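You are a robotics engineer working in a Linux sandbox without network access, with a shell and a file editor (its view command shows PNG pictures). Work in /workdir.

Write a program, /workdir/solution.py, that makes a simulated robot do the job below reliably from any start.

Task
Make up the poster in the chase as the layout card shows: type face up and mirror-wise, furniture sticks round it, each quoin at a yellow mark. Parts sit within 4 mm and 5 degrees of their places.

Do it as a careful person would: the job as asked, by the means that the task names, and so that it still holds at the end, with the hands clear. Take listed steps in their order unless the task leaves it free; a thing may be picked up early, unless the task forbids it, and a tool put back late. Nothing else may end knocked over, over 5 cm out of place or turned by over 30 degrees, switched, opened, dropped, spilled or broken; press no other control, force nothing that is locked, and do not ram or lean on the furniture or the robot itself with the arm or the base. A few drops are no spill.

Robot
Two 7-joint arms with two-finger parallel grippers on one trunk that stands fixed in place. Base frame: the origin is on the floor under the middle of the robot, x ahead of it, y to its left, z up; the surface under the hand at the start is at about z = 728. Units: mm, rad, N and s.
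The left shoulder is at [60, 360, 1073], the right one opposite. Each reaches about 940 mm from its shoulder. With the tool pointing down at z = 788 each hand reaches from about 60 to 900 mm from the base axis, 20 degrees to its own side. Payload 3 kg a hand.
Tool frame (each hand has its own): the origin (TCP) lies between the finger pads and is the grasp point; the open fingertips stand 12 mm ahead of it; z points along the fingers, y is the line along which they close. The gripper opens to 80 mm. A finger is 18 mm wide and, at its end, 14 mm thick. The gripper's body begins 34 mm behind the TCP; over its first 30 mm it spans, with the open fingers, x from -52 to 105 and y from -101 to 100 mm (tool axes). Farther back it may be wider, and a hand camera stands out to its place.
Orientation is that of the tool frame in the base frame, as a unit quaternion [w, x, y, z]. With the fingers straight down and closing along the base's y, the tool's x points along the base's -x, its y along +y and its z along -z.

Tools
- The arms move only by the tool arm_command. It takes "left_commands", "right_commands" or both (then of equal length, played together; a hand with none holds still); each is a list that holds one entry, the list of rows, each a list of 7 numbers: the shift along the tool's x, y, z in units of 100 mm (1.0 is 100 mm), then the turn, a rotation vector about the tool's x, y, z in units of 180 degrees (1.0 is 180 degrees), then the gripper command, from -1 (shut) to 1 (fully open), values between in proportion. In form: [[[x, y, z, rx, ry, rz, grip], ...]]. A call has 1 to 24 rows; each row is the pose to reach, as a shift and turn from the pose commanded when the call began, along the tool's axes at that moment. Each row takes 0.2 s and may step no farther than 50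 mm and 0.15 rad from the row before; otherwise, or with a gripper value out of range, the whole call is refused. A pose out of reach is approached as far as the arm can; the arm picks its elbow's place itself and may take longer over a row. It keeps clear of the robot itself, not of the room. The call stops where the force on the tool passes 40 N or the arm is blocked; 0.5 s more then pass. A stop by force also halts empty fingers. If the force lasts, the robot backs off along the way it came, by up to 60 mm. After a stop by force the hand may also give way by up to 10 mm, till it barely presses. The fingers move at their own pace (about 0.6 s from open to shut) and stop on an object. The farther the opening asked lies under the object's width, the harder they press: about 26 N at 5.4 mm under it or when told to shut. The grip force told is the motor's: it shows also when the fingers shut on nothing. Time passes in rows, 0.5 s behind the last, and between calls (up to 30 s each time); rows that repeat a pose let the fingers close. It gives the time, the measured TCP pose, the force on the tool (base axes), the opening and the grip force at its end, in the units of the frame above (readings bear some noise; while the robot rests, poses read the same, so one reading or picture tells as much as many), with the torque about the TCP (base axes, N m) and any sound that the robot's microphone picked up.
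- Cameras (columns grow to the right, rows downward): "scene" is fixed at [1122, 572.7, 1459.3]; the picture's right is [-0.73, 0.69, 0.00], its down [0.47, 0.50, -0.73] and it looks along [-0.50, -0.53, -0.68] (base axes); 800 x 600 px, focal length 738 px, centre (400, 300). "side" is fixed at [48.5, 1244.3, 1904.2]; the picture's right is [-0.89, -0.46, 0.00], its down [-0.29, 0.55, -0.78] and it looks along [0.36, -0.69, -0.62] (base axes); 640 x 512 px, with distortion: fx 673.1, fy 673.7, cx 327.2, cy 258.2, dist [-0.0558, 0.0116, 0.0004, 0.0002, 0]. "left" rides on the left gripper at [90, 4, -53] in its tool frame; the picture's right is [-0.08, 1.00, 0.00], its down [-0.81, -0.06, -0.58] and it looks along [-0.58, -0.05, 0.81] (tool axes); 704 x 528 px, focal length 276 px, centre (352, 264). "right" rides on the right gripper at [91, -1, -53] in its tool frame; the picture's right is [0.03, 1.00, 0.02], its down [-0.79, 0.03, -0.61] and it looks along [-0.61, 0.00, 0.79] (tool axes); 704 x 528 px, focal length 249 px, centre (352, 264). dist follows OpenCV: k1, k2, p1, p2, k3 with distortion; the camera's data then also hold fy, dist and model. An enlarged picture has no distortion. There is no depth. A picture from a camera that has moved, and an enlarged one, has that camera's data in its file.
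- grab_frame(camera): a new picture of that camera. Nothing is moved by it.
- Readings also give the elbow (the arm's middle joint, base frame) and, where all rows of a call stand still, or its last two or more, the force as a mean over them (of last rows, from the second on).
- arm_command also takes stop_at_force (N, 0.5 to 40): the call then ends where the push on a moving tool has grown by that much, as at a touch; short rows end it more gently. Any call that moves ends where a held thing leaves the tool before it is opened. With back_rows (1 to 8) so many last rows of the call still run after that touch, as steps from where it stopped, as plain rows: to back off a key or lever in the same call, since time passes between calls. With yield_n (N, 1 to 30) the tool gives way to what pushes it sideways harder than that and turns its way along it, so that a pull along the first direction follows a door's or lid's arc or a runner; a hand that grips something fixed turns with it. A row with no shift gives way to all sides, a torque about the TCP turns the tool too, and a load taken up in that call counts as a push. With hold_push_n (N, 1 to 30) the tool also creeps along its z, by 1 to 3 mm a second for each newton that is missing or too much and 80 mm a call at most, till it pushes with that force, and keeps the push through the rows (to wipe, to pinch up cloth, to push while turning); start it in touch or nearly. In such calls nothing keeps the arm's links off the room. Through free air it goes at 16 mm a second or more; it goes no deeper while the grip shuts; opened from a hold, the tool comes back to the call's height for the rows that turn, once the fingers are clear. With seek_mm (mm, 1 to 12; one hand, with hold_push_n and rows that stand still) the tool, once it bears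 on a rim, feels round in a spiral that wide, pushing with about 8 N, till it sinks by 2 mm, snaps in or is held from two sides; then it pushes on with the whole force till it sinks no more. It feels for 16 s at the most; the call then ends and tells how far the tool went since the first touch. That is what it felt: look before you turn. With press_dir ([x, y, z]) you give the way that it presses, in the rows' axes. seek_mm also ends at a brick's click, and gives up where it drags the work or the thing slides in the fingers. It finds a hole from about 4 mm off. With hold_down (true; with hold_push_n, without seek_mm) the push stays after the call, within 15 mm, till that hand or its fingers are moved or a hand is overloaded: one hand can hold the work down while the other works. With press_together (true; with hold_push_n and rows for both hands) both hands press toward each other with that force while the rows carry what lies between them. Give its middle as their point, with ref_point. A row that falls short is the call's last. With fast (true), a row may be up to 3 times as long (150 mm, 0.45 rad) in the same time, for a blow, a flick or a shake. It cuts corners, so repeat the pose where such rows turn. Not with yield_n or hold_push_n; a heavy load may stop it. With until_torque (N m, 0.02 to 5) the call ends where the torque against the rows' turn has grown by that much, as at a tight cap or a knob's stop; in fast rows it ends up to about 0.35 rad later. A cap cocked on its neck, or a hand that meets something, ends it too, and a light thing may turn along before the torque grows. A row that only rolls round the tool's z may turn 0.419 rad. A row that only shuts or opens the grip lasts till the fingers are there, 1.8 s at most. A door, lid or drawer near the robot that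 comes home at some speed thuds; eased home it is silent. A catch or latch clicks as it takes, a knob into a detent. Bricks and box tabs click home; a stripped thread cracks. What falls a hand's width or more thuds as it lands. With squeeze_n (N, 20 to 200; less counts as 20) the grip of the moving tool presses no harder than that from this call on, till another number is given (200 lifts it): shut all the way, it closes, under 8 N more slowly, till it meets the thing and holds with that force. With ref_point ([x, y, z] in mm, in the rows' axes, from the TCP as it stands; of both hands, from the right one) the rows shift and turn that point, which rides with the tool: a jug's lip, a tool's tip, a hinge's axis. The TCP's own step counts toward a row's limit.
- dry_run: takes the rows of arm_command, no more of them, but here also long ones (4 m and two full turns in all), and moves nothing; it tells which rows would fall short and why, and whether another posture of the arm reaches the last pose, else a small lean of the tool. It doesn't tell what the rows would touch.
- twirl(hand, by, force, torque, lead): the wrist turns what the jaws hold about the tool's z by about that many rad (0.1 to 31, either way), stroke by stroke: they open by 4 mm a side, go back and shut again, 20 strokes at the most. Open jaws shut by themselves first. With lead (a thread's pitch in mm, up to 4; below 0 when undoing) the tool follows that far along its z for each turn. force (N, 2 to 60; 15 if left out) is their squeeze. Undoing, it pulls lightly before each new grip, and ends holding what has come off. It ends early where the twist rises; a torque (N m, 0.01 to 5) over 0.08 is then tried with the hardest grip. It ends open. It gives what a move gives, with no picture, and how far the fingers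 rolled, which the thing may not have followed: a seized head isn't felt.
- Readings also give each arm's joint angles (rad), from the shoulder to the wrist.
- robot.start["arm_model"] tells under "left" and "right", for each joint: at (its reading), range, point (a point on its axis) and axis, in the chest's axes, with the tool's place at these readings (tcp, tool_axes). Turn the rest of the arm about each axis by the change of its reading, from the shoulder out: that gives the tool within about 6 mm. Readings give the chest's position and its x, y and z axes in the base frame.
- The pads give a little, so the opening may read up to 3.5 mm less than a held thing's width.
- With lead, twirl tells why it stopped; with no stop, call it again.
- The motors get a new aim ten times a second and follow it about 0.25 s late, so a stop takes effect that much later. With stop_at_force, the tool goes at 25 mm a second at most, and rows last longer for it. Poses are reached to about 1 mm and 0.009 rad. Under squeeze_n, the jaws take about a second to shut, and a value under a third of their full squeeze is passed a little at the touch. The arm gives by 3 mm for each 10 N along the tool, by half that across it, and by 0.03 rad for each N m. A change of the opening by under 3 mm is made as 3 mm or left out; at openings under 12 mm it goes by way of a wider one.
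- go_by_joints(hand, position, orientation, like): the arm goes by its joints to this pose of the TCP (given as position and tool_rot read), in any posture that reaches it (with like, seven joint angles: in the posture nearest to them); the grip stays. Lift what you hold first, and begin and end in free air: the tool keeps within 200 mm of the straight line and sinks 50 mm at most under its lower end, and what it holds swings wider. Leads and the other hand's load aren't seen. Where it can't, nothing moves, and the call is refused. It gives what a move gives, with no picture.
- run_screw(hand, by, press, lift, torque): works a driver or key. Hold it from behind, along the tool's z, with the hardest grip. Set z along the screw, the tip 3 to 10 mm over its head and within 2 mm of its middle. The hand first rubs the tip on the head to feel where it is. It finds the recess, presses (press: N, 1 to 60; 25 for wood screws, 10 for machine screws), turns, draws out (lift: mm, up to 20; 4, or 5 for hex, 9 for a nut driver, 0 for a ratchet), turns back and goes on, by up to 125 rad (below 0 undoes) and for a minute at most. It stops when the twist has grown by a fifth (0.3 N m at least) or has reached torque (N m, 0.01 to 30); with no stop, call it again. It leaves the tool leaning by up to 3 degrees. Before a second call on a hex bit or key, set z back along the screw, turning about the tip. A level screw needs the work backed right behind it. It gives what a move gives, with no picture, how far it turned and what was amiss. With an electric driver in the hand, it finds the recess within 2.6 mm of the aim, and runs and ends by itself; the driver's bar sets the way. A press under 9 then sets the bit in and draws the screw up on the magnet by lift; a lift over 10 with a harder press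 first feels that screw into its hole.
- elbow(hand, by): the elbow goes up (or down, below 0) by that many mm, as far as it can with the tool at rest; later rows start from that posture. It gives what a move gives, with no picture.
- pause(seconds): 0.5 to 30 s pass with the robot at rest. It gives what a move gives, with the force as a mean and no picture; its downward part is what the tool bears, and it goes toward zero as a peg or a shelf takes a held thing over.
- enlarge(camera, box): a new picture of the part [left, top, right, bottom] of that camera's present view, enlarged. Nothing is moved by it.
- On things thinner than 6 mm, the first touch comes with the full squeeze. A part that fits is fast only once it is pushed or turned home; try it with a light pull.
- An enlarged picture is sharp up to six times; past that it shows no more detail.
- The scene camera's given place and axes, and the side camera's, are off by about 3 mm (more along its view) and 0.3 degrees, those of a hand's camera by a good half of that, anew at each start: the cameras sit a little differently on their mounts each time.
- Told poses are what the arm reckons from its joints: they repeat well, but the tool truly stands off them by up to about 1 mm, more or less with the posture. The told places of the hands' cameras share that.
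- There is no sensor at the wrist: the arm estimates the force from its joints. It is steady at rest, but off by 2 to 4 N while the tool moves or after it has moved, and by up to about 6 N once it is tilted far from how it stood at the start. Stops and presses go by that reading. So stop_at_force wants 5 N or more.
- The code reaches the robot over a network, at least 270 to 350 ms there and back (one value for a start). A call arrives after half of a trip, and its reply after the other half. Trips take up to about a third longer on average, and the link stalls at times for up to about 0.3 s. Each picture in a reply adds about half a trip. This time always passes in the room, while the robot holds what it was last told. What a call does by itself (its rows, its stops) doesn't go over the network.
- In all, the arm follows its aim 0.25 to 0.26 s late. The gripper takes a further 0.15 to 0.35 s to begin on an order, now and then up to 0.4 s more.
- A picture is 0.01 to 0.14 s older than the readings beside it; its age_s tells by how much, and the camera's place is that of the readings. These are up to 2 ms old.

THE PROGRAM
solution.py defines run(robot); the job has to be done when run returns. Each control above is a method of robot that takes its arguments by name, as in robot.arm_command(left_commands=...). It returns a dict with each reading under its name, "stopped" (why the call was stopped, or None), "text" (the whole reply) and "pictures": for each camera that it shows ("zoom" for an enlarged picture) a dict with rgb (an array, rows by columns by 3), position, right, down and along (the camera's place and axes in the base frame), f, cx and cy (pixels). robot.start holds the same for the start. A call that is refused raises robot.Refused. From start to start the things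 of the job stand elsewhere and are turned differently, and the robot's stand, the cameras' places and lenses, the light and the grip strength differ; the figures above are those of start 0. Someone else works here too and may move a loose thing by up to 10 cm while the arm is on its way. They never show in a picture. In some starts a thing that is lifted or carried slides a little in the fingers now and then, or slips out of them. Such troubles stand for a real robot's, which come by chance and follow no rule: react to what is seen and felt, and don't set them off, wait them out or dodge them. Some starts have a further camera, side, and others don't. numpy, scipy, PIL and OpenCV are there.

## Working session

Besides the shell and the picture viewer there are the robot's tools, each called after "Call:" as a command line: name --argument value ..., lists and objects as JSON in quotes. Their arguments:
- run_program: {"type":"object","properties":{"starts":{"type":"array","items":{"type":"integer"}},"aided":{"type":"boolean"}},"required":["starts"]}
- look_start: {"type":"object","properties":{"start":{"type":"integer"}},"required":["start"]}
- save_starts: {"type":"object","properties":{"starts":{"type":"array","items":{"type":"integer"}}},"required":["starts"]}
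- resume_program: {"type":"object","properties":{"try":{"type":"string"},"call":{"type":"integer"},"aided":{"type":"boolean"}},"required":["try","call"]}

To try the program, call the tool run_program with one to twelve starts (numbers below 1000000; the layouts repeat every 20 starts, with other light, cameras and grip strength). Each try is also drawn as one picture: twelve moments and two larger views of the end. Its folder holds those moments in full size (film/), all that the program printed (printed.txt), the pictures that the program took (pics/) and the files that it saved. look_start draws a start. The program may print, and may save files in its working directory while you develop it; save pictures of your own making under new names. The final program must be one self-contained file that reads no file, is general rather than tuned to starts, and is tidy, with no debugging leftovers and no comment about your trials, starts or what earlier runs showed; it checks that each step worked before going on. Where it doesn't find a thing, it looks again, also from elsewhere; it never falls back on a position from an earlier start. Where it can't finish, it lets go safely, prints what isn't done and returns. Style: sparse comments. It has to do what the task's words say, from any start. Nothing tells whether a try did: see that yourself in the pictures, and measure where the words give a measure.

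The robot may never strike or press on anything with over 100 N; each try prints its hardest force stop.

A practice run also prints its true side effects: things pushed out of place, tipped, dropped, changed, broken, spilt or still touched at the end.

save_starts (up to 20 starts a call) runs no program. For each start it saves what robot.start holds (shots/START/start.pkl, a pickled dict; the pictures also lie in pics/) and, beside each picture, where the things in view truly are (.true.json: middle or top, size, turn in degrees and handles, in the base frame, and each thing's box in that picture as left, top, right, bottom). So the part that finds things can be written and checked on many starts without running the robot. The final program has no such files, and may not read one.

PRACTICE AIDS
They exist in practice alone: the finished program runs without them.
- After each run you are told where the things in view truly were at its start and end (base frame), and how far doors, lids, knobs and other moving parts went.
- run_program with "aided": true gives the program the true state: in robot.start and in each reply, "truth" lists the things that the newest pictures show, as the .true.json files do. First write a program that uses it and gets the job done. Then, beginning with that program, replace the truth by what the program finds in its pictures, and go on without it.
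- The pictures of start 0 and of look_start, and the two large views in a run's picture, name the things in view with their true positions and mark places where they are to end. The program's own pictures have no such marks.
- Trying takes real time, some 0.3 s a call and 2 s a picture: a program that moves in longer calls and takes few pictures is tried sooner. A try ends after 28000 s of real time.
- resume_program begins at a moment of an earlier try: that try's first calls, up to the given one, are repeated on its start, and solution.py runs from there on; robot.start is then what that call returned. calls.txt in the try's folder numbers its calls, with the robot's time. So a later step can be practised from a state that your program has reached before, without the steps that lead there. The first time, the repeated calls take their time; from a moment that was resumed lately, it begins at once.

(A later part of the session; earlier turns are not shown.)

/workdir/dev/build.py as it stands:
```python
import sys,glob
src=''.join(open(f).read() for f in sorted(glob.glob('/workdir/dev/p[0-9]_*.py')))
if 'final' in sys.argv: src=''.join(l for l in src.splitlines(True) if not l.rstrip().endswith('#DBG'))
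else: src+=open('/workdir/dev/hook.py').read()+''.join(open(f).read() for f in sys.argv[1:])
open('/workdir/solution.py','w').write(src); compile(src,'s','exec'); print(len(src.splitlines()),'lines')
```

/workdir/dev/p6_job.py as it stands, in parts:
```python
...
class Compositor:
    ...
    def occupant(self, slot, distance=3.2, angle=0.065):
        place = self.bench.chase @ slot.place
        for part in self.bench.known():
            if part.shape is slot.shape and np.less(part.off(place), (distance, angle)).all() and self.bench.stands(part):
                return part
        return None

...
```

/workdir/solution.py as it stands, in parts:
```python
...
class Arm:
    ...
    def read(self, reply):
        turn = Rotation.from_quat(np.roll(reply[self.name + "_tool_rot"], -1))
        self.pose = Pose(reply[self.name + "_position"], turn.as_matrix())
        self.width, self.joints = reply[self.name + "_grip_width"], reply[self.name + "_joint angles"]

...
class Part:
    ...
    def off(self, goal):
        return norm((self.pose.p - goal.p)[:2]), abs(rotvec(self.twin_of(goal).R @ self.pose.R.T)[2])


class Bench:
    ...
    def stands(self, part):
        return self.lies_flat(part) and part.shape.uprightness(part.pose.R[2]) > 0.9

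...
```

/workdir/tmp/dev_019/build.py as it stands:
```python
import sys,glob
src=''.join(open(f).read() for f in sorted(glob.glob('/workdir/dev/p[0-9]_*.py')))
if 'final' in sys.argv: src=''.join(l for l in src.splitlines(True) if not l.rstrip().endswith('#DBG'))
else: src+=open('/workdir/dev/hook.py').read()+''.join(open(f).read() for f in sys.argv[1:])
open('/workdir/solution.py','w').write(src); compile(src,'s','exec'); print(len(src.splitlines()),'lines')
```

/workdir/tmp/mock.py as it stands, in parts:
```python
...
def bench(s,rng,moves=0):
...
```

```bash
cd /workdir && python3 - <<'E'
p='dev/p6_job.py'
s=open(p).read()
a="""            if part.shape is slot.shape and np.less(part.off(place), (distance, angle)).all() and self.bench.stands(part):
                return part
"""
b="""            close = np.less(part.off(place), (distance, angle)).all()
            if part.shape is slot.shape and close and self.bench.stands(part):
                return part
"""
assert a in s
open(p,'w').write(s.replace(a,b))
E
python3 dev/build.py final && awk 'length>120' solution.py | wc -l && sed -n 1,620p solution.py
```

```text
1718 lines
0
"""Makes up the PRINT SALE forme in the chase. Units: mm, rad, N."""
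import collections
import functools
import itertools

import cv2
import numpy as np
from scipy.spatial.transform import Rotation

X, Y, Z = np.eye(3)


# ---------------------------------------------------------------- geometry

def rot(vector):
    return cv2.Rodrigues(np.array(vector, float))[0]


def rot_z(angle):
    return rot([0, 0, angle])


def turn_between(a, b):
    axis = np.cross(a, b)
    return unit(axis) * np.arctan2(norm(axis), a @ b)


def with_on_top(up):
    return rot(turn_between(up, Z) if up[2] > -0.999 else np.pi * X)


def rotvec(matrix):
    return Rotation.from_matrix(matrix).as_rotvec()


def norm(v):
    return np.linalg.norm(v, axis=-1)


def unit(v):
    return v / (norm(v)[..., None] + 1e-12)


def wrap(angle):
    return (angle + np.pi) % (2 * np.pi) - np.pi


class Pose:
    def __init__(self, p=(0, 0, 0), R=np.eye(3)):
        self.p, self.R = np.array(p, float), np.array(R, float)

    def __matmul__(self, other):
        return Pose(self(other.p), self.R @ other.R)

    def __call__(self, points):
        return np.asarray(points, float) @ self.R.T + self.p

    def inv(self):
        return Pose(-self.R.T @ self.p, self.R.T)

    def moved(self, shift=(0, 0, 0), turn=(0, 0, 0)):
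        return Pose(self.p + shift, rot(turn) @ self.R)

    @property
    def yaw(self):
        return np.arctan2(self.R[1, 0] - self.R[0, 1], self.R[0, 0] + self.R[1, 1])


class Box:
    SIGNS = np.array(list(itertools.product((-1, 1), repeat=3)))

    def __init__(self, pose, half):
        self.pose, self.half = pose, np.array(half, float)

    @staticmethod
    def between(a, b):
        return Box(Pose(np.add(a, b) / 2), np.abs(np.subtract(b, a)) / 2)

    def at(self, pose):
        return Box(pose @ self.pose, self.half)

    def grown(self, by):
        return Box(self.pose, self.half + by)

    def corners(self):
        return self.pose(self.SIGNS * self.half)

    def hides(self, points, eye):
        start = (points - self.pose.p) @ self.pose.R
        way = (eye - points) @ self.pose.R + 1e-9
        a, b = (0.2 - self.half - start) / way, (self.half - 0.2 - start) / way
        enter, leave = np.minimum(a, b).max(1), np.maximum(a, b).min(1)
        return (enter < leave) & (leave > 0) & (enter < 1)


def separations(boxes, others):
    """For each pair of boxes and each axis that may part them: the axis, their distance and the least that parts."""
    a, b = np.broadcast_arrays(np.array([box.pose.R.T for box in boxes])[:, None],
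                               np.array([box.pose.R.T for box in others]))
    crossed = np.cross(a[:, :, :, None], b[:, :, None]).reshape(*a.shape[:2], 9, 3)
    axes = np.concatenate([a, b, np.where(norm(crossed)[..., None] > 0.01, unit(crossed), Z)], 2)
    between = np.array([box.pose.p for box in boxes])[:, None] - [box.pose.p for box in others]
    least = (np.abs(axes @ a.swapaxes(2, 3)) @ np.array([box.half for box in boxes])[:, None, :, None]
             + np.abs(axes @ b.swapaxes(2, 3)) @ np.array([box.half for box in others])[..., None])
    return axes, (axes @ between[..., None])[..., 0], least[..., 0]


def clearance(boxes, others, shifts=np.zeros(3)):
    """The least gap to the others after each of the shifts; below zero where they overlap."""
    axes, apart, least = separations(boxes, others)
    return (np.abs(apart + np.inner(shifts, axes)) - least).max(-1).min((-1, -2))


def standoff(boxes, others, way=Z):
    """Where the boxes, coming in against `way`, first meet the others; below zero if they get to their place."""
    axes, apart, least = separations(boxes, others)
    rate = axes @ way + 1e-9
    a, b = (least - apart) / rate, (-least - apart) / rate
    first, last = np.maximum(a, b).min(-1), np.minimum(a, b).max(-1)
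    return first[first > last].max(initial=-1e3)


# ---------------------------------------------------------------- the things

class Shape:
    """A solid as points on its edges, each with its tangent and the normals of its two faces."""

    def __init__(self, kind, size, blocks, outlines=(), screens=(), symmetries=(), bevel=0):
        self.kind, self.size = kind, np.array(size, float)
        self.box, self.long = Box(Pose(), self.size / 2), size[0] > 5 * size[1]
        self.blocks, self.screens = list(blocks), list(blocks) + list(screens)
        self.symmetries = [np.eye(3)] + [rot(np.pi * axis) for axis in symmetries]
        lines = []
        for block, i, s, t in itertools.product(blocks, range(3), (-1, 1), (-1, 1)):
            along, n1, n2 = np.roll(np.eye(3), -i, 0) * [[1], [s], [t]]
            a, b = block.pose(block.half * [n1 + n2 - along, n1 + n2 + along])
            lines.append((a, b, n1, n2))
        for pose, polygon in outlines:
            corners, up = pose(np.c_[polygon, np.zeros(len(polygon))]), pose.R[:, 2]
            lines += [(a, b, up, up + bevel * np.cross(unit(a - b), up))
                      for a, b in zip(corners, np.roll(corners, 1, 0))]
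        rows, spacing = [], 1 if self.long else 2.5
        for a, b, n1, n2 in lines:
            count = int(min(norm(b - a) / spacing, 2 * np.sqrt(norm(b - a))))
            rows += [(a + (b - a) * (k + 0.75) / (count + 0.5), unit(b - a), n1, n2) for k in range(count)]
        rows = np.array(rows)
        self.points, self.tangents, self.normals = rows[:, 0], rows[:, 1], rows[:, 2:]
        ends = self.long & (np.abs(self.tangents[:, 1]) > 0.9)
        self.weights = 1 + ends * 12 / size[1]
        self.crease_weights = np.where(ends, self.weights, 0.15 if bevel else 0.5)

    def uprightness(self, up):
        """1 with the right side on top, 0 on a side, -1 face down."""
        return max((turn @ up)[2] for turn in self.symmetries)

    def twins(self, pose):
        return [pose @ Pose(R=turn) for turn in self.symmetries]

    def lookalikes(self, pose):
        if self.long:
            return [pose @ Pose(shift * X) for shift in range(-28, 29, 4) if shift]
        if self.kind == "quoin" and pose.R[2, 2] < 0.7:
            return [pose @ Pose(R=rot(quarter * np.pi / 2 * X)) for quarter in (1, 2, 3)]
        return [pose @ Pose(R=rot_z(np.pi))] if len(self.symmetries) == 1 else []


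TYPE_HIGH, BODY, MEASURE, FURNITURE_HIGH = 23.3, 42.0, 139.0, 16.0

# Width of each sort and the outline of its face, seen from above; ";" starts a counter.
GLYPHS = {
    "T": (29, "-7.2,-19.5 -7.2,-11.5 -5,-11 -5,11.2 -7.1,11.2 -7.2,7.6 -13,7.6 -13,19.5 13,19.5 13,7.6 "
              "7.2,7.6 7.1,11.2 5,11.2 5,-11 7.2,-11.5 7.2,-19.5"),
    "N": (33, "-13.3,-19.5 -13.3,11 -15,11.5 -15,19.5 -4.1,19.5 -4.1,11.5 -5.6,11.1 -5.6,0 3.1,19.5 15,19.5 "
              "15,11.5 13.4,11 13.4,-11.1 15,-11.6 15,-19.5 4.1,-19.5 4.1,-11.5 5.6,-11.2 5.6,2 -4,-19.5"),
    "I": (16, "6.5,-19.5 -6.5,-19.5 -6.5,-11.6 -4.9,-11.1 -4.9,11.1 -6.5,11.6 -6.5,19.5 6.5,19.5 6.5,11.6 "
              "4.9,11.1 4.9,-11.1 6.5,-11.6"),
    "R": (31, "-14,-19.5 -14,-11.7 -12.5,-11.3 -11.8,-4 -9,-1.3 -11.5,1.4 -12.6,4.8 -12.6,11.4 -11,16 "
              "-8.7,18.1 -4.5,19.5 14,19.5 14,11.5 12.3,11.1 12.3,-11.1 14,-11.6 14,-19.5 -0.6,-19.5 "
              "-0.6,-11.7 1.7,-11.3 1.7,-3.3 -0.7,-3.3 -2.2,-5.1 -2.4,-19.5; "
              "1.5,3.2 1.5,11.3 -0.9,11.3 -2.2,9.8 -2.2,4.6 -1.2,3.3"),
    "P": (30, "-2.9,-19.5 -2.9,-11.5 0.7,-11.2 0.7,-4.4 -7.8,-3.5 -11.6,-0.8 -13.5,4.2 -13.5,10.3 -11.9,15.8 "
              "-9.7,18 -6.1,19.5 13.5,19.5 13.5,11.6 11.5,11 11.5,-11 13.4,-11.6 13.4,-19.5; "
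              "-1.6,3.2 0.8,3.3 0.8,11.3 -1.4,11.3 -2.6,10 -2.6,4.7"),
    "star": (24, "6.5,-9.5 0,-5.1 -6.5,-9.5 -4.4,-1.9 -10.4,2.8 -2.8,3.1 0,10.5 2.8,3.1 10.4,2.8 4.4,-1.9"),
    "E": (27, "-12,-19.5 -12,-3.4 -4.2,-3.4 -4,-11.2 0.4,-11.2 0.4,-2.9 -2.7,-2.2 -2.7,3.1 0.4,3.8 0.4,11.2 "
              "-4,11.2 -4.2,4.4 -12,4.4 -12,19.5 12,19.5 12,11.6 10.3,11.2 10.3,-11.2 12,-11.6 12,-19.5"),
    "L": (26, "11.5,-19.5 -11.5,-19.5 -11.5,-6.7 -4.3,-6.7 -4.2,-11.2 -0.3,-11.2 -0.3,11.1 -3.7,11.7 "
              "-3.7,19.5 11.5,19.5 11.5,11.6 9.8,11.1 9.8,-11.1 11.5,-11.6"),
    "A": (33, "15,-19.5 1.8,-19.5 1.8,-11.4 4,-10.9 3.4,-7.3 -1.7,-7.3 -2.2,-10.9 -0.1,-11.4 -0.1,-19.5 "
              "-15,-19.5 -15,-11.4 -13.5,-11 -6.7,19.5 6.9,19.5 13.5,-11 15,-11.4; -0.6,-1.6 2.6,-1.6 1,8.1"),
    "S": (29, "-2.5,-19.5 -7.6,-18.1 -10.9,-15.2 -12.9,-10.3 -12.9,-4.2 -10.8,0.8 -6.9,3.9 -0.3,6.8 0.9,8.5 "
              "0.2,10.4 -3.2,10.4 -4.1,8.2 -11.5,8.2 -11.5,16.6 -4.9,19.3 1.4,19.6 5.4,19.1 9.3,17.2 11.9,14 "
              "12.9,10.9 12.8,4.5 10.3,-0.7 7.8,-2.8 0.3,-6.3 -0.8,-8 0.2,-10 3.2,-9.8 4.1,-7.3 12.8,-7.3 "
              "12.8,-16.8 6,-19.3"),
}


def rectangle(x, y, width, height):
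    return np.array([[-1, -1], [1, -1], [1, 1], [-1, 1]]) * [width / 2, height / 2] + [x, y]


def glyph(name):
    return [np.array([pair.split(",") for pair in loop.split()], float) for loop in GLYPHS[name][1].split(";")]


def type_shape(kind, width, depth, relief, polygons, symmetries, bevel=0):
    top = TYPE_HIGH / 2
    body = Box.between([-width / 2, -depth / 2, -top], [width / 2, depth / 2, top - relief])
    face = Box.between([*polygons[0].min(0), top - relief - 0.2], [*polygons[0].max(0), top])
    outlines = [(Pose(top * Z), polygon) for polygon in polygons]
    return Shape(kind, [width, depth, TYPE_HIGH], [body], outlines, [face], symmetries, bevel)


def stick_shape(kind, width):
    size = np.array([MEASURE, width, FURNITURE_HIGH])
    return Shape(kind, size, [Box(Pose(), size / 2)], symmetries=[Z, X, Y])


def quoin_shape():
    """Two steel halves with a seam all round; only the brass nut tells the top from the bottom."""
    size, turn = np.array([52, 16, 16.3]), np.arange(12) * np.pi / 6
    seam = [(Pose(size / 2 * Z), rectangle(x, 0, 20, 1.2)) for x in (-16, 16)]
    for quarter, length in ((1, 16), (2, 52), (3, 16)):
        face = rot(quarter * np.pi / 2 * Y)
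        seam.append((Pose(size / 2 * face[:, 2], face), rectangle(0, 0, length, 1.2)))
    nut = [(Pose((size / 2 + 0.5) * Z), polygon)
           for polygon in (6.1 * np.c_[np.cos(turn), np.sin(turn)], rectangle(0, 0, 5, 5))]
    return Shape("quoin", size, [Box(Pose(), size / 2)], seam + nut, symmetries=[Z])


NUT_AND_STEEL = np.c_[np.vstack([[(4.4, 0), (0, 4.4), (-4.4, 0), (0, -4.4)], rectangle(0, 0, 22, 8)]), np.full(8, 8.6)]
SHAPES = {shape.kind: shape for shape in [
    stick_shape("wide", 21), stick_shape("narrow", 13), quoin_shape(),
    type_shape("rule", MEASURE, 6, 3, [rectangle(0, 0, MEASURE, 3)], [Z], 2),
    *(type_shape(name, GLYPHS[name][0], BODY, 2.4, glyph(name), [Z] * (name == "I")) for name in GLYPHS)]}
STOCK = [*SHAPES, "wide", "narrow", "quoin"]

# Chase frame: origin on the bed in the inner corner at foot left, x to the right, y to the head.
INNER_X, INNER_Y, WALL, WALL_HIGH, BED_HIGH, BED_RIM = 191.7, 142.1, 14.0, 16.0, 6.0, 8.0
MIDDLE = np.array([INNER_X / 2, INNER_Y / 2, 0])
MARKS = np.array([[91.7, -WALL / 2, WALL_HIGH + 0.3], [INNER_X + WALL / 2, INNER_Y / 2, WALL_HIGH + 0.3]])


def chase_shape():
    walls = [Box.between([-WALL, -WALL, 0], [0, INNER_Y + WALL, WALL_HIGH]),
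             Box.between([INNER_X, -WALL, 0], [INNER_X + WALL, INNER_Y + WALL, WALL_HIGH]),
             Box.between([0, -WALL, 0], [INNER_X, 0, WALL_HIGH]),
             Box.between([0, INNER_Y, 0], [INNER_X, INNER_Y + WALL, WALL_HIGH])]
    marks = [(Pose(MARKS[0]), rectangle(0, 0, 18, 10)), (Pose(MARKS[1]), rectangle(0, 0, 10, 18))]
    return Shape("chase", [INNER_X, INNER_Y, WALL_HIGH], walls, marks)


CHASE = chase_shape()
BED = Box.between([-WALL - BED_RIM, -WALL - BED_RIM, -BED_HIGH],
                  [INNER_X + WALL + BED_RIM, INNER_Y + WALL + BED_RIM, 0])

# Card frame: origin on the table under the middle of its front edge. It leans back and shows the chase enlarged.
CARD_FACE, CARD_SCALE = Pose([0, 0, 6], rot(np.pi / 3 * X)), 1.5
DRAWING = CARD_FACE @ Pose([-142.8, 28.9, 0])
CARD_MARKS = DRAWING(CARD_SCALE * MARKS * [1, 1, 0])


def card_shape():
    drawn = [rectangle(INNER_X / 2, INNER_Y / 2, INNER_X + rim, INNER_Y + rim) for rim in (0, 2 * WALL)]
    drawn += [rectangle(*MARKS[0, :2], 18, 10), rectangle(*MARKS[1, :2], 10, 18),
              rectangle(MARKS[0, 0], 8.5, 52, 16)]
    outlines = [(CARD_FACE, rectangle(0, 150, 420, 300))] + [(DRAWING, CARD_SCALE * p) for p in drawn]
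    board = Box.between([-211, -7, -120], [211, 302, 0]).at(CARD_FACE)
    return Shape("card", [425, 305, 264], [], outlines, [board])


CARD = card_shape()

GAP, WIDE, NARROW, RULE, QUOIN = 0.3, *(SHAPES[kind].size[1] for kind in ("wide", "narrow", "rule", "quoin"))


class Slot:
    """A part's place in the chase frame, and where it comes to lie when pushed up to the head and the left."""

    def __init__(self, name, kind, packed, play, pushes, upright=False):
        self.name, self.shape, self.pushes = name, SHAPES[kind], pushes
        self.packed = Pose([*packed, self.shape.size[2] / 2], rot_z(np.pi / 2 * upright))
        self.place = self.packed.moved([*play, 0])


def sort_slot(kind, line, before):
    x = WIDE + sum(GLYPHS[name][0] for name in before) + GLYPHS[kind][0] / 2
    y = INNER_Y - WIDE - BODY / 2 - line * (BODY + RULE)
    return Slot("sort " + kind, kind, (x, y), (GAP * (len(before) + 2), -GAP * (2 + 2 * line)), [-X, Y])


def forme(lines):
    """The slots in the order of work: head and left sticks, the type, the other sticks, the quoins."""
    middle, foot = WIDE + MEASURE / 2, INNER_Y - WIDE - 2 * BODY - RULE - NARROW
    side = WIDE + MEASURE + NARROW
    upper, lower = ([sort_slot(kind, n, line[:k]) for k, kind in enumerate(line)] for n, line in enumerate(lines))
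    return [Slot("left stick", "wide", (WIDE / 2, INNER_Y / 2), (GAP, 0), [-X], True),
            Slot("head stick", "wide", (middle, INNER_Y - WIDE / 2), (4 * GAP, -GAP), [-X, Y]),
            *upper,
            Slot("rule", "rule", (middle, INNER_Y - WIDE - BODY - RULE / 2), (4 * GAP, -3 * GAP), [-X, Y]),
            *lower,
            Slot("foot stick", "narrow", (middle + 4 * GAP, foot + NARROW / 2), (0, -5 * GAP), [-X, Y]),
            Slot("right stick", "narrow", (side - NARROW / 2, INNER_Y / 2), (7 * GAP, 0), [-X], True),
            Slot("foot quoin", "quoin", (MARKS[0, 0], foot / 2), (0, GAP + (QUOIN - foot) / 2), []),
            Slot("right quoin", "quoin", ((side + INNER_X) / 2, MARKS[1, 1]),
                 ((INNER_X - side - QUOIN) / 2 - GAP, 0), [], True)]


# ---------------------------------------------------------------- vision

BINS = 12


class View:
    """A picture with its camera, and the boxes (the hand) that stand before it."""

    def __init__(self, rgb, camera, f, centre, screens=(), grey=(1, 1, 1)):
        self.rgb, self.camera, self.f, self.centre = rgb, camera, f, np.array(centre, float)
        self.screens, self.grey = list(screens), grey
        self.extent = np.array(rgb.shape[1::-1])
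        r, g, b = cv2.split(cv2.GaussianBlur(rgb.astype(np.float32), (0, 0), 0.7))
< truncated lines 324-341 >
...    return self.camera.p + way * (z - self.camera.p[2]) / np.minimum(way[..., 2:], -1e-3)

    def colours(self, points):
        return sample(self.rgb, self.project(points)[None])[0].astype(float)

    def warm(self, points):
        """Whether the points may show wood or brass, rather than steel or the bench."""
        colours = self.colours(points)
        r, g, b = (colours / self.grey).T
        return (r - b > 0.022 * (r + g + b)) | (colours[:, 0] > 245)

    def open_to(self, points, screens=()):
        free = self.shows(self.project(points))
        for box in [*self.screens, *screens]:
            free &= ~box.hides(points, self.camera.p)
        return free

    def plan(self, low, high, z, pitch):
        """The same picture from a camera that looks straight down, at `pitch` mm a pixel on level z."""
        size = tuple(int(n) for n in np.subtract(high, low) / pitch)
        columns, rows = np.meshgrid(low[0] + pitch * np.arange(size[0]), high[1] - pitch * np.arange(size[1]))
        pixels = self.project(np.dstack([columns, rows, np.full_like(rows, z)]))
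        eye = self.camera.p
        shrink = pitch * self.f / norm(eye - [*np.add(low, high) / 2, z])
        rgb = sample(cv2.GaussianBlur(self.rgb, (0, 0), max(0.3, 0.35 * shrink)), pixels)
        view = View(rgb, Pose(eye, np.diag([1, -1, -1])), (eye[2] - z) / pitch,
                    [(eye[0] - low[0]) / pitch, (high[1] - eye[1]) / pitch])
        view.edges[~self.shows(pixels)] = 0
        return view

    def responses(self):
        """For each of BINS directions, how clearly an edge with that normal lies at or beside each pixel."""
        strength = np.sqrt(norm(self.edges))
        angle = np.arctan2(self.edges[..., 1], self.edges[..., 0]) / 2
        clear = np.clip((strength - 0.012) / 0.04, 0, 1) * np.clip(
            1.6 * strength / (cv2.dilate(strength, np.ones((3, 3))) + 1e-6) - 0.6, 0, 1)
        maps = []
        for k in range(BINS):
            off = np.abs((angle - k * np.pi / BINS + np.pi / 2) % np.pi - np.pi / 2)
            exact = (clear * np.clip(2 - off / 0.22, 0, 1)).astype(np.float32)
            maps.append((100 * np.maximum(exact, 0.75 * cv2.dilate(exact, np.ones((3, 3))))).astype(np.uint16))
        return maps


def sample(image, pixels):
    pixels = np.clip(pixels, -5, 5000).astype(np.float32)
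    return cv2.remap(image, pixels, None, cv2.INTER_LINEAR, borderMode=cv2.BORDER_REPLICATE)


def visible_edges(shape, pose, view, screens=()):
    """The edge points that the view shows: places, pixels, picture normals, and weights."""
    points = pose(shape.points)
    facing = np.einsum("nij,nj->ni", shape.normals @ pose.R.T, unit(view.camera.p - points))
    keep = np.flatnonzero(facing.max(1) > 0.04)
    keep = keep[view.open_to(points[keep], [*screens, *(box.at(pose) for box in shape.screens)])]
    points = points[keep]
    pixels = view.project(points)
    along = unit(view.project(points + 0.5 * shape.tangents[keep] @ pose.R.T) - pixels)
    crease = (facing[keep].min(1) > 0) & (facing[keep, 0] != facing[keep, 1])
    return points, pixels, along[:, ::-1] * [1, -1], np.where(crease, shape.crease_weights[keep], shape.weights[keep])


def match_edges(shape, pose, view, reach, screens=()):
    """Pairs edge points with picture edges up to `reach` mm away.

    Gives the points, the way in which each is off, how far (mm), how clear the edge is, and mm per pixel.
    """
    points, pixels, normals, share = visible_edges(shape, pose, view, screens)
    if not len(points):
        return points, points, *np.zeros((4, 0))
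    local = (points - view.camera.p) @ view.camera.R
    ways = np.c_[normals, -(normals * local[:, :2]).sum(1) / local[:, 2]] @ view.camera.R.T
    pitch = local[:, 2] / view.f / norm(ways)
    span = np.clip(reach / pitch, 1.6, 30)
    steps = np.arange(-np.ceil(span.max()) - 1, np.ceil(span.max()) + 2)
    field = sample(view.edges, pixels[:, None] + steps[:, None] * normals[:, None])
    across = np.einsum("nkc,nc->nk", field, np.c_[normals[:, 0] ** 2 - normals[:, 1] ** 2, 2 * normals.prod(1)])
    strength = np.sqrt(np.maximum(across, 0))
    before, here, after = strength[:, :-2], strength[:, 1:-1], strength[:, 2:]
    aligned = np.clip((across / (norm(field) + 1e-12) - 0.6) / 0.3, 0, 1)[:, 1:-1]
    clear = (here >= before) * (here > after) * aligned * here ** 2 / (here ** 2 + 0.016 ** 2)
    off = steps[1:-1] + np.clip(0.5 * (after - before) / np.maximum(2 * here - before - after, 1e-9), -1, 1)
    merit = clear * here ** 0.3 * np.maximum(1 - (off / span[:, None]) ** 2, 0)
    pick = np.arange(len(points)), merit.argmax(1)
    return points, unit(ways), off[pick] * pitch, clear[pick] * (merit[pick] > 0), pitch, share


def edge_terms(shape, pose, view, reach, screens=()):
    points, ways, off, clear, pitch, share = match_edges(shape, pose, view, reach, screens)
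    weight = share * clear / (1 + (2.5 * off / np.maximum(reach, 1.6 * pitch)) ** 2) / (0.5 ** 2 + pitch ** 2)
    return points, ways, off, weight


def support(shape, pose, views, screens=(), slack=0.45):
    """How much of the shape's edges the views confirm (0 to 1)."""
    found, expected = 0.0, 4.0
    for view in views:
        _, _, off, clear, pitch, share = match_edges(shape, pose, view, 2.2 * slack, screens)
        found += (share * clear * np.clip(2 - np.abs(off) / np.hypot(slack, 0.6 * pitch), 0, 1)).sum()
        expected += share.sum()
    return found / expected


def nut_seen(quoin, views, screens):
    """1 if a quoin's nut shows where this pose puts it, -1 if it does not, 0 where no view tells."""
    points, votes = quoin(NUT_AND_STEEL), 0
    for view in views:
        if unit(view.camera.p - points[0]) @ quoin.R[:, 2] > 0.2 and view.open_to(points, screens).all():
            colours = view.colours(points) + 1
            nut, steel = (colours[:, 2] / colours.sum(1)).reshape(2, 4).mean(1)
            votes += np.clip((steel - nut - 0.02) / 0.01, -1, 1)
    return np.clip(votes, -1, 1)


FLAT = (20, 20, 0.6, 0.002, 0.002, 0.5)
FREE = (20, 20, 20, 0.5, 0.5, 0.5)


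def fit(shape, pose, views, freedom=FLAT, reaches=(3, 2, 1.2, 0.8, 0.8), screens=(), axes=np.eye(3)):
    """Moves the pose till the shape's edges lie on those in the views; `freedom` is its spread along `axes`."""
    start, state = pose, np.zeros(6)
    basis = np.kron(np.eye(2), axes) * freedom
    for reach in reaches:
        normal, pull = np.eye(6), -state
        for view in views:
            points, ways, off, weight = edge_terms(shape, pose, view, reach, screens)
            rows = np.c_[ways, np.cross(points - pose.p, ways)] @ basis
            normal, pull = normal + rows.T * weight @ rows, pull + rows.T * weight @ off
        state = state + np.linalg.solve(normal, pull)
        pose = start.moved(*np.split(basis @ state, 2))
    return pose


def search(shape, up, view, centre, radius, count):
    """The `count` poses near `centre`, resting at its height with direction `up` on top, that match the view best."""
    flat = np.abs(up).max() > 0.99
    height, pitch, span = np.abs(up) @ shape.size, 1.2, radius + norm(shape.size) / 2 + 12
    plan = view.plan(centre[:2] - span, centre[:2] + span, centre[2] + (height - 1 if flat else 0.7 * height), pitch)
    maps, n, middle = plan.responses(), 2 * int(radius / pitch) + 1, centre + height / 2 * Z
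    circle = np.pi if any(np.allclose(turn @ up, up) for turn in shape.symmetries[1:]) else 2 * np.pi
    turns = [rot_z(yaw) @ with_on_top(up)
             for yaw in np.linspace(0, circle, int(circle * norm(shape.size) / 5), endpoint=False)]
    best, which = np.zeros((2, n, n), np.uint16)
    for index, turn in enumerate(turns):
        points, pixels, normals, _ = visible_edges(shape, Pose(middle, turn), plan)
        used = np.flatnonzero(points[:, 2] > centre[2] + (height - 4 if flat else -1))
        if len(used) < 15:
            continue
        used = used[np.linspace(0, len(used) - 1, 80).astype(int)]
        bins = np.rint(np.arctan2(normals[used, 1], normals[used, 0]) * BINS / np.pi).astype(int) % BINS
        total = np.zeros((n, n), np.uint16)
        for k, (u, v) in zip(bins, np.clip(np.rint(pixels[used]).astype(int) - n // 2, 0, plan.extent - n)):
            total += maps[k][v:v + n, u:u + n]
        which[total > best] = index
        best = np.maximum(best, total)
    shifts = pitch * np.dstack([*np.meshgrid(np.arange(n) - n // 2, n // 2 - np.arange(n)), np.zeros((n, n))])
    found = []
    for _ in range(count):
        peak = np.unravel_index(best.argmax(), best.shape)
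        turn = turns[which[peak]]
        found.append((best[peak] / 8000, Pose(middle + shifts[peak], turn)))
        best[(np.abs((shifts - shifts[peak]) @ turn) < 0.4 * shape.size + 1).all(-1)] = 0
    return found


def yellow_spots(view):
    r, g, b = cv2.split(cv2.blur(view.rgb, (3, 3)).astype(np.float32))
    yellow = (g - b > 0.2 * g + 12) & (g > 0.68 * r) & (r > 0.8 * g)
    _, _, stats, centres = cv2.connectedComponentsWithStats(yellow.astype(np.uint8))
    return centres[(stats[:, 4] > 40) & (stats[:, 4] > 0.45 * stats[:, 2] * stats[:, 3])]


def find_marked(shape, marks, view, levels, freedom):
    """Finds an upright thing by its two yellow marks; gives its support and pose."""
    spots = yellow_spots(view)
    first, second = (np.array([view.on_level(spots, z + mark[2]) for z in levels]) for mark in marks)
    between = second[:, None] - first[:, :, None]
    misfit = np.abs(norm(between) - norm(marks[1] - marks[0]))
    found = [(0, None)]
    for i, j in np.argwhere(misfit.min(0) < 6):
        k = misfit[:, i, j].argmin()
        turn = rot_z(np.arctan2(*between[k, i, j, 1::-1]) - np.arctan2(*(marks[1] - marks[0])[1::-1]))
        pose = fit(shape, Pose(first[k, i] - turn @ marks[0], turn), [view], freedom, (6, 4, 2.5, 1.5))
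        found.append((support(shape, pose, [view], slack=1.2) * view.open_to(pose(shape.points)).mean() ** 0.5, pose))
    return max(found, key=lambda pair: pair[0])


def locate(chase, view):
    """The chase as this view alone shows it. Starting from the marks keeps the fit off the bed's rim."""
    shifts = [view.on_level(spot, mark[2] + lift) - mark
              for spot in yellow_spots(view) for mark in chase(MARKS) for lift in range(-12, 13, 2)]
    guesses = [fit(CHASE, chase.moved(shift), [view], (20, 20, 20, 0.005, 0.005, 0.5), (5, 4, 3, 2, 1.5))
               for shift in [np.zeros(3)] + shifts if norm(shift) < 35]
    return max(guesses, key=lambda pose: support(CHASE, pose, [view]))


def calibrate(chase, close, far, floor):
    """Fits the chase, known by touch to lie at height `floor`, together with the camera's error on its mount."""
    start, state, views = Pose([*chase.p[:2], floor], chase.R), np.zeros(12), close + far
    spread = np.array([20, 20, 0.2, 0.002, 0.002, 0.5, 1.7, 1.7, 2.2, 0.003, 0.003, 0.003])
    told, unused = [view.camera for view in views], np.zeros((3, 3))
    rows = spread * np.block([[np.eye(3), unused, -view.camera.R, unused] for view in close])
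    off = np.concatenate([locate(start, view)(MIDDLE) - start(MIDDLE) for view in close])
    normal, pull = np.eye(12) + 4 * rows.T @ rows, 4 * rows.T @ off
    for reach in (3, 3, 2, 2, 1.5, 1.5, 1.5):
        state = state + np.linalg.solve(normal, pull)
        shift, turn, offset, swing = np.split(state * spread, 4)
        chase, correction = start.moved(shift, turn), Pose(offset, rot(swing))
        normal, pull = np.eye(12), -state
        for view, camera in zip(views, told):
            view.camera = camera @ correction
            points, ways, off, weight = edge_terms(CHASE, chase, view, reach)
            rows = spread * np.c_[ways, np.cross(points - chase.p, ways), -ways @ view.camera.R,
                                  -np.cross(points - view.camera.p, ways) @ view.camera.R]
            # The arm's own error shifts each view a little; that shift is solved out.
            coupling = rows.T * weight @ ways @ np.linalg.inv(ways.T * weight @ ways + np.eye(3) / 0.2 ** 2)
            reduced = (rows.T - coupling @ ways.T) * weight
            normal, pull = normal + reduced @ rows, pull + reduced @ off
    return chase, correction


def read_card(card, view):
    """The sorts of both lines from left to right as the card draws them, or None where it can't be read."""
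    lines, left = [[], []], list(GLYPHS)
    for n, line in enumerate(lines):
        while left and sum(GLYPHS[name][0] for name in line) < MEASURE:
            scores = []
            for name in left:
                drawn = Shape(name, np.ones(3), [], [(Pose(), CARD_SCALE * polygon) for polygon in glyph(name)])
                pose = card @ DRAWING @ Pose(CARD_SCALE * sort_slot(name, n, line).place.p * [1, 1, 0])
                pose = fit(drawn, pose, [view], (3, 3, 3, 0.002, 0.002, 0.002), (4, 3, 2, 1))
                scores.append(support(drawn, pose, [view], slack=0.7))
            if max(scores) < 0.6:
                return None
            line.append(left.pop(np.argmax(scores)))
    return lines if all(sum(GLYPHS[name][0] for name in line) == MEASURE for line in lines) else None


# ---------------------------------------------------------------- the arms

DOWN = np.diag([-1.0, 1.0, -1.0])
UPPER_ARM, FOREARM, WRIST_OFFSET, WRIST_TO_TCP = 326.6, 392.8, 88.0, 207.0
TIP, FINGER_WIDE, FINGER_THICK = 12.2, 18.0, 14.5


def finger_boxes(opening):
    y = opening / 2
    tips = [Box.between([-FINGER_WIDE / 2, s * y, -7], [FINGER_WIDE / 2, s * (y + FINGER_THICK), TIP])
            for s in (-1, 1)]
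    shanks = [Box(Pose([0, s * (y + 15), -16], rot(s * 0.52 * X)), [10.5, 5, 13]) for s in (-1, 1)]
    roots = [Box.between([-11, s * (y + 3), -42], [11, s * (y + 27), -26]) for s in (-1, 1)]
    return tips + shanks + roots


PALM = [Box.between([-24, -104, -125], [24, 104, -34]), Box.between([-55, -20, -90], [-24, 20, -38])]
HAND = PALM + [Box.between([-33, -104, -125], [33, 104, -60]), Box.between([30, -26, -100], [122, 26, -40]),
               Box.between([-65, -95, -290], [65, 95, -110])]


def tool_pose(position, yaw, lean=(0, 0, 0)):
    return Pose(position, rot(lean) @ rot_z(yaw) @ DOWN)


def yaw_and_lean(tool):
    lean = turn_between(-Z, tool.R[:, 2])
    return Pose(R=rot(-lean) @ tool.R @ DOWN).yaw, lean


class Setback(Exception):
    """A step did not come out as planned."""


class Arm:
    def __init__(self, robot, name):
        self.robot, self.name, self.side = robot, name, 1 if name == "left" else -1
        self.shoulder = np.array([60, 360 * self.side, 1073])
        self.home = tool_pose([620, 490 * self.side, 1000], 0)
        self.read(robot.start)
        self.aim, self.readings, self.opening, self.cramped = self.pose, 1, 80, False
        picture = robot.start["pictures"][name]
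        self.mount, self.correction, self.grey = self.pose.inv() @ camera_pose(picture), Pose(), np.ones(3)
        self.f, self.extent = picture["f"], np.array(picture["rgb"].shape[1::-1])
```

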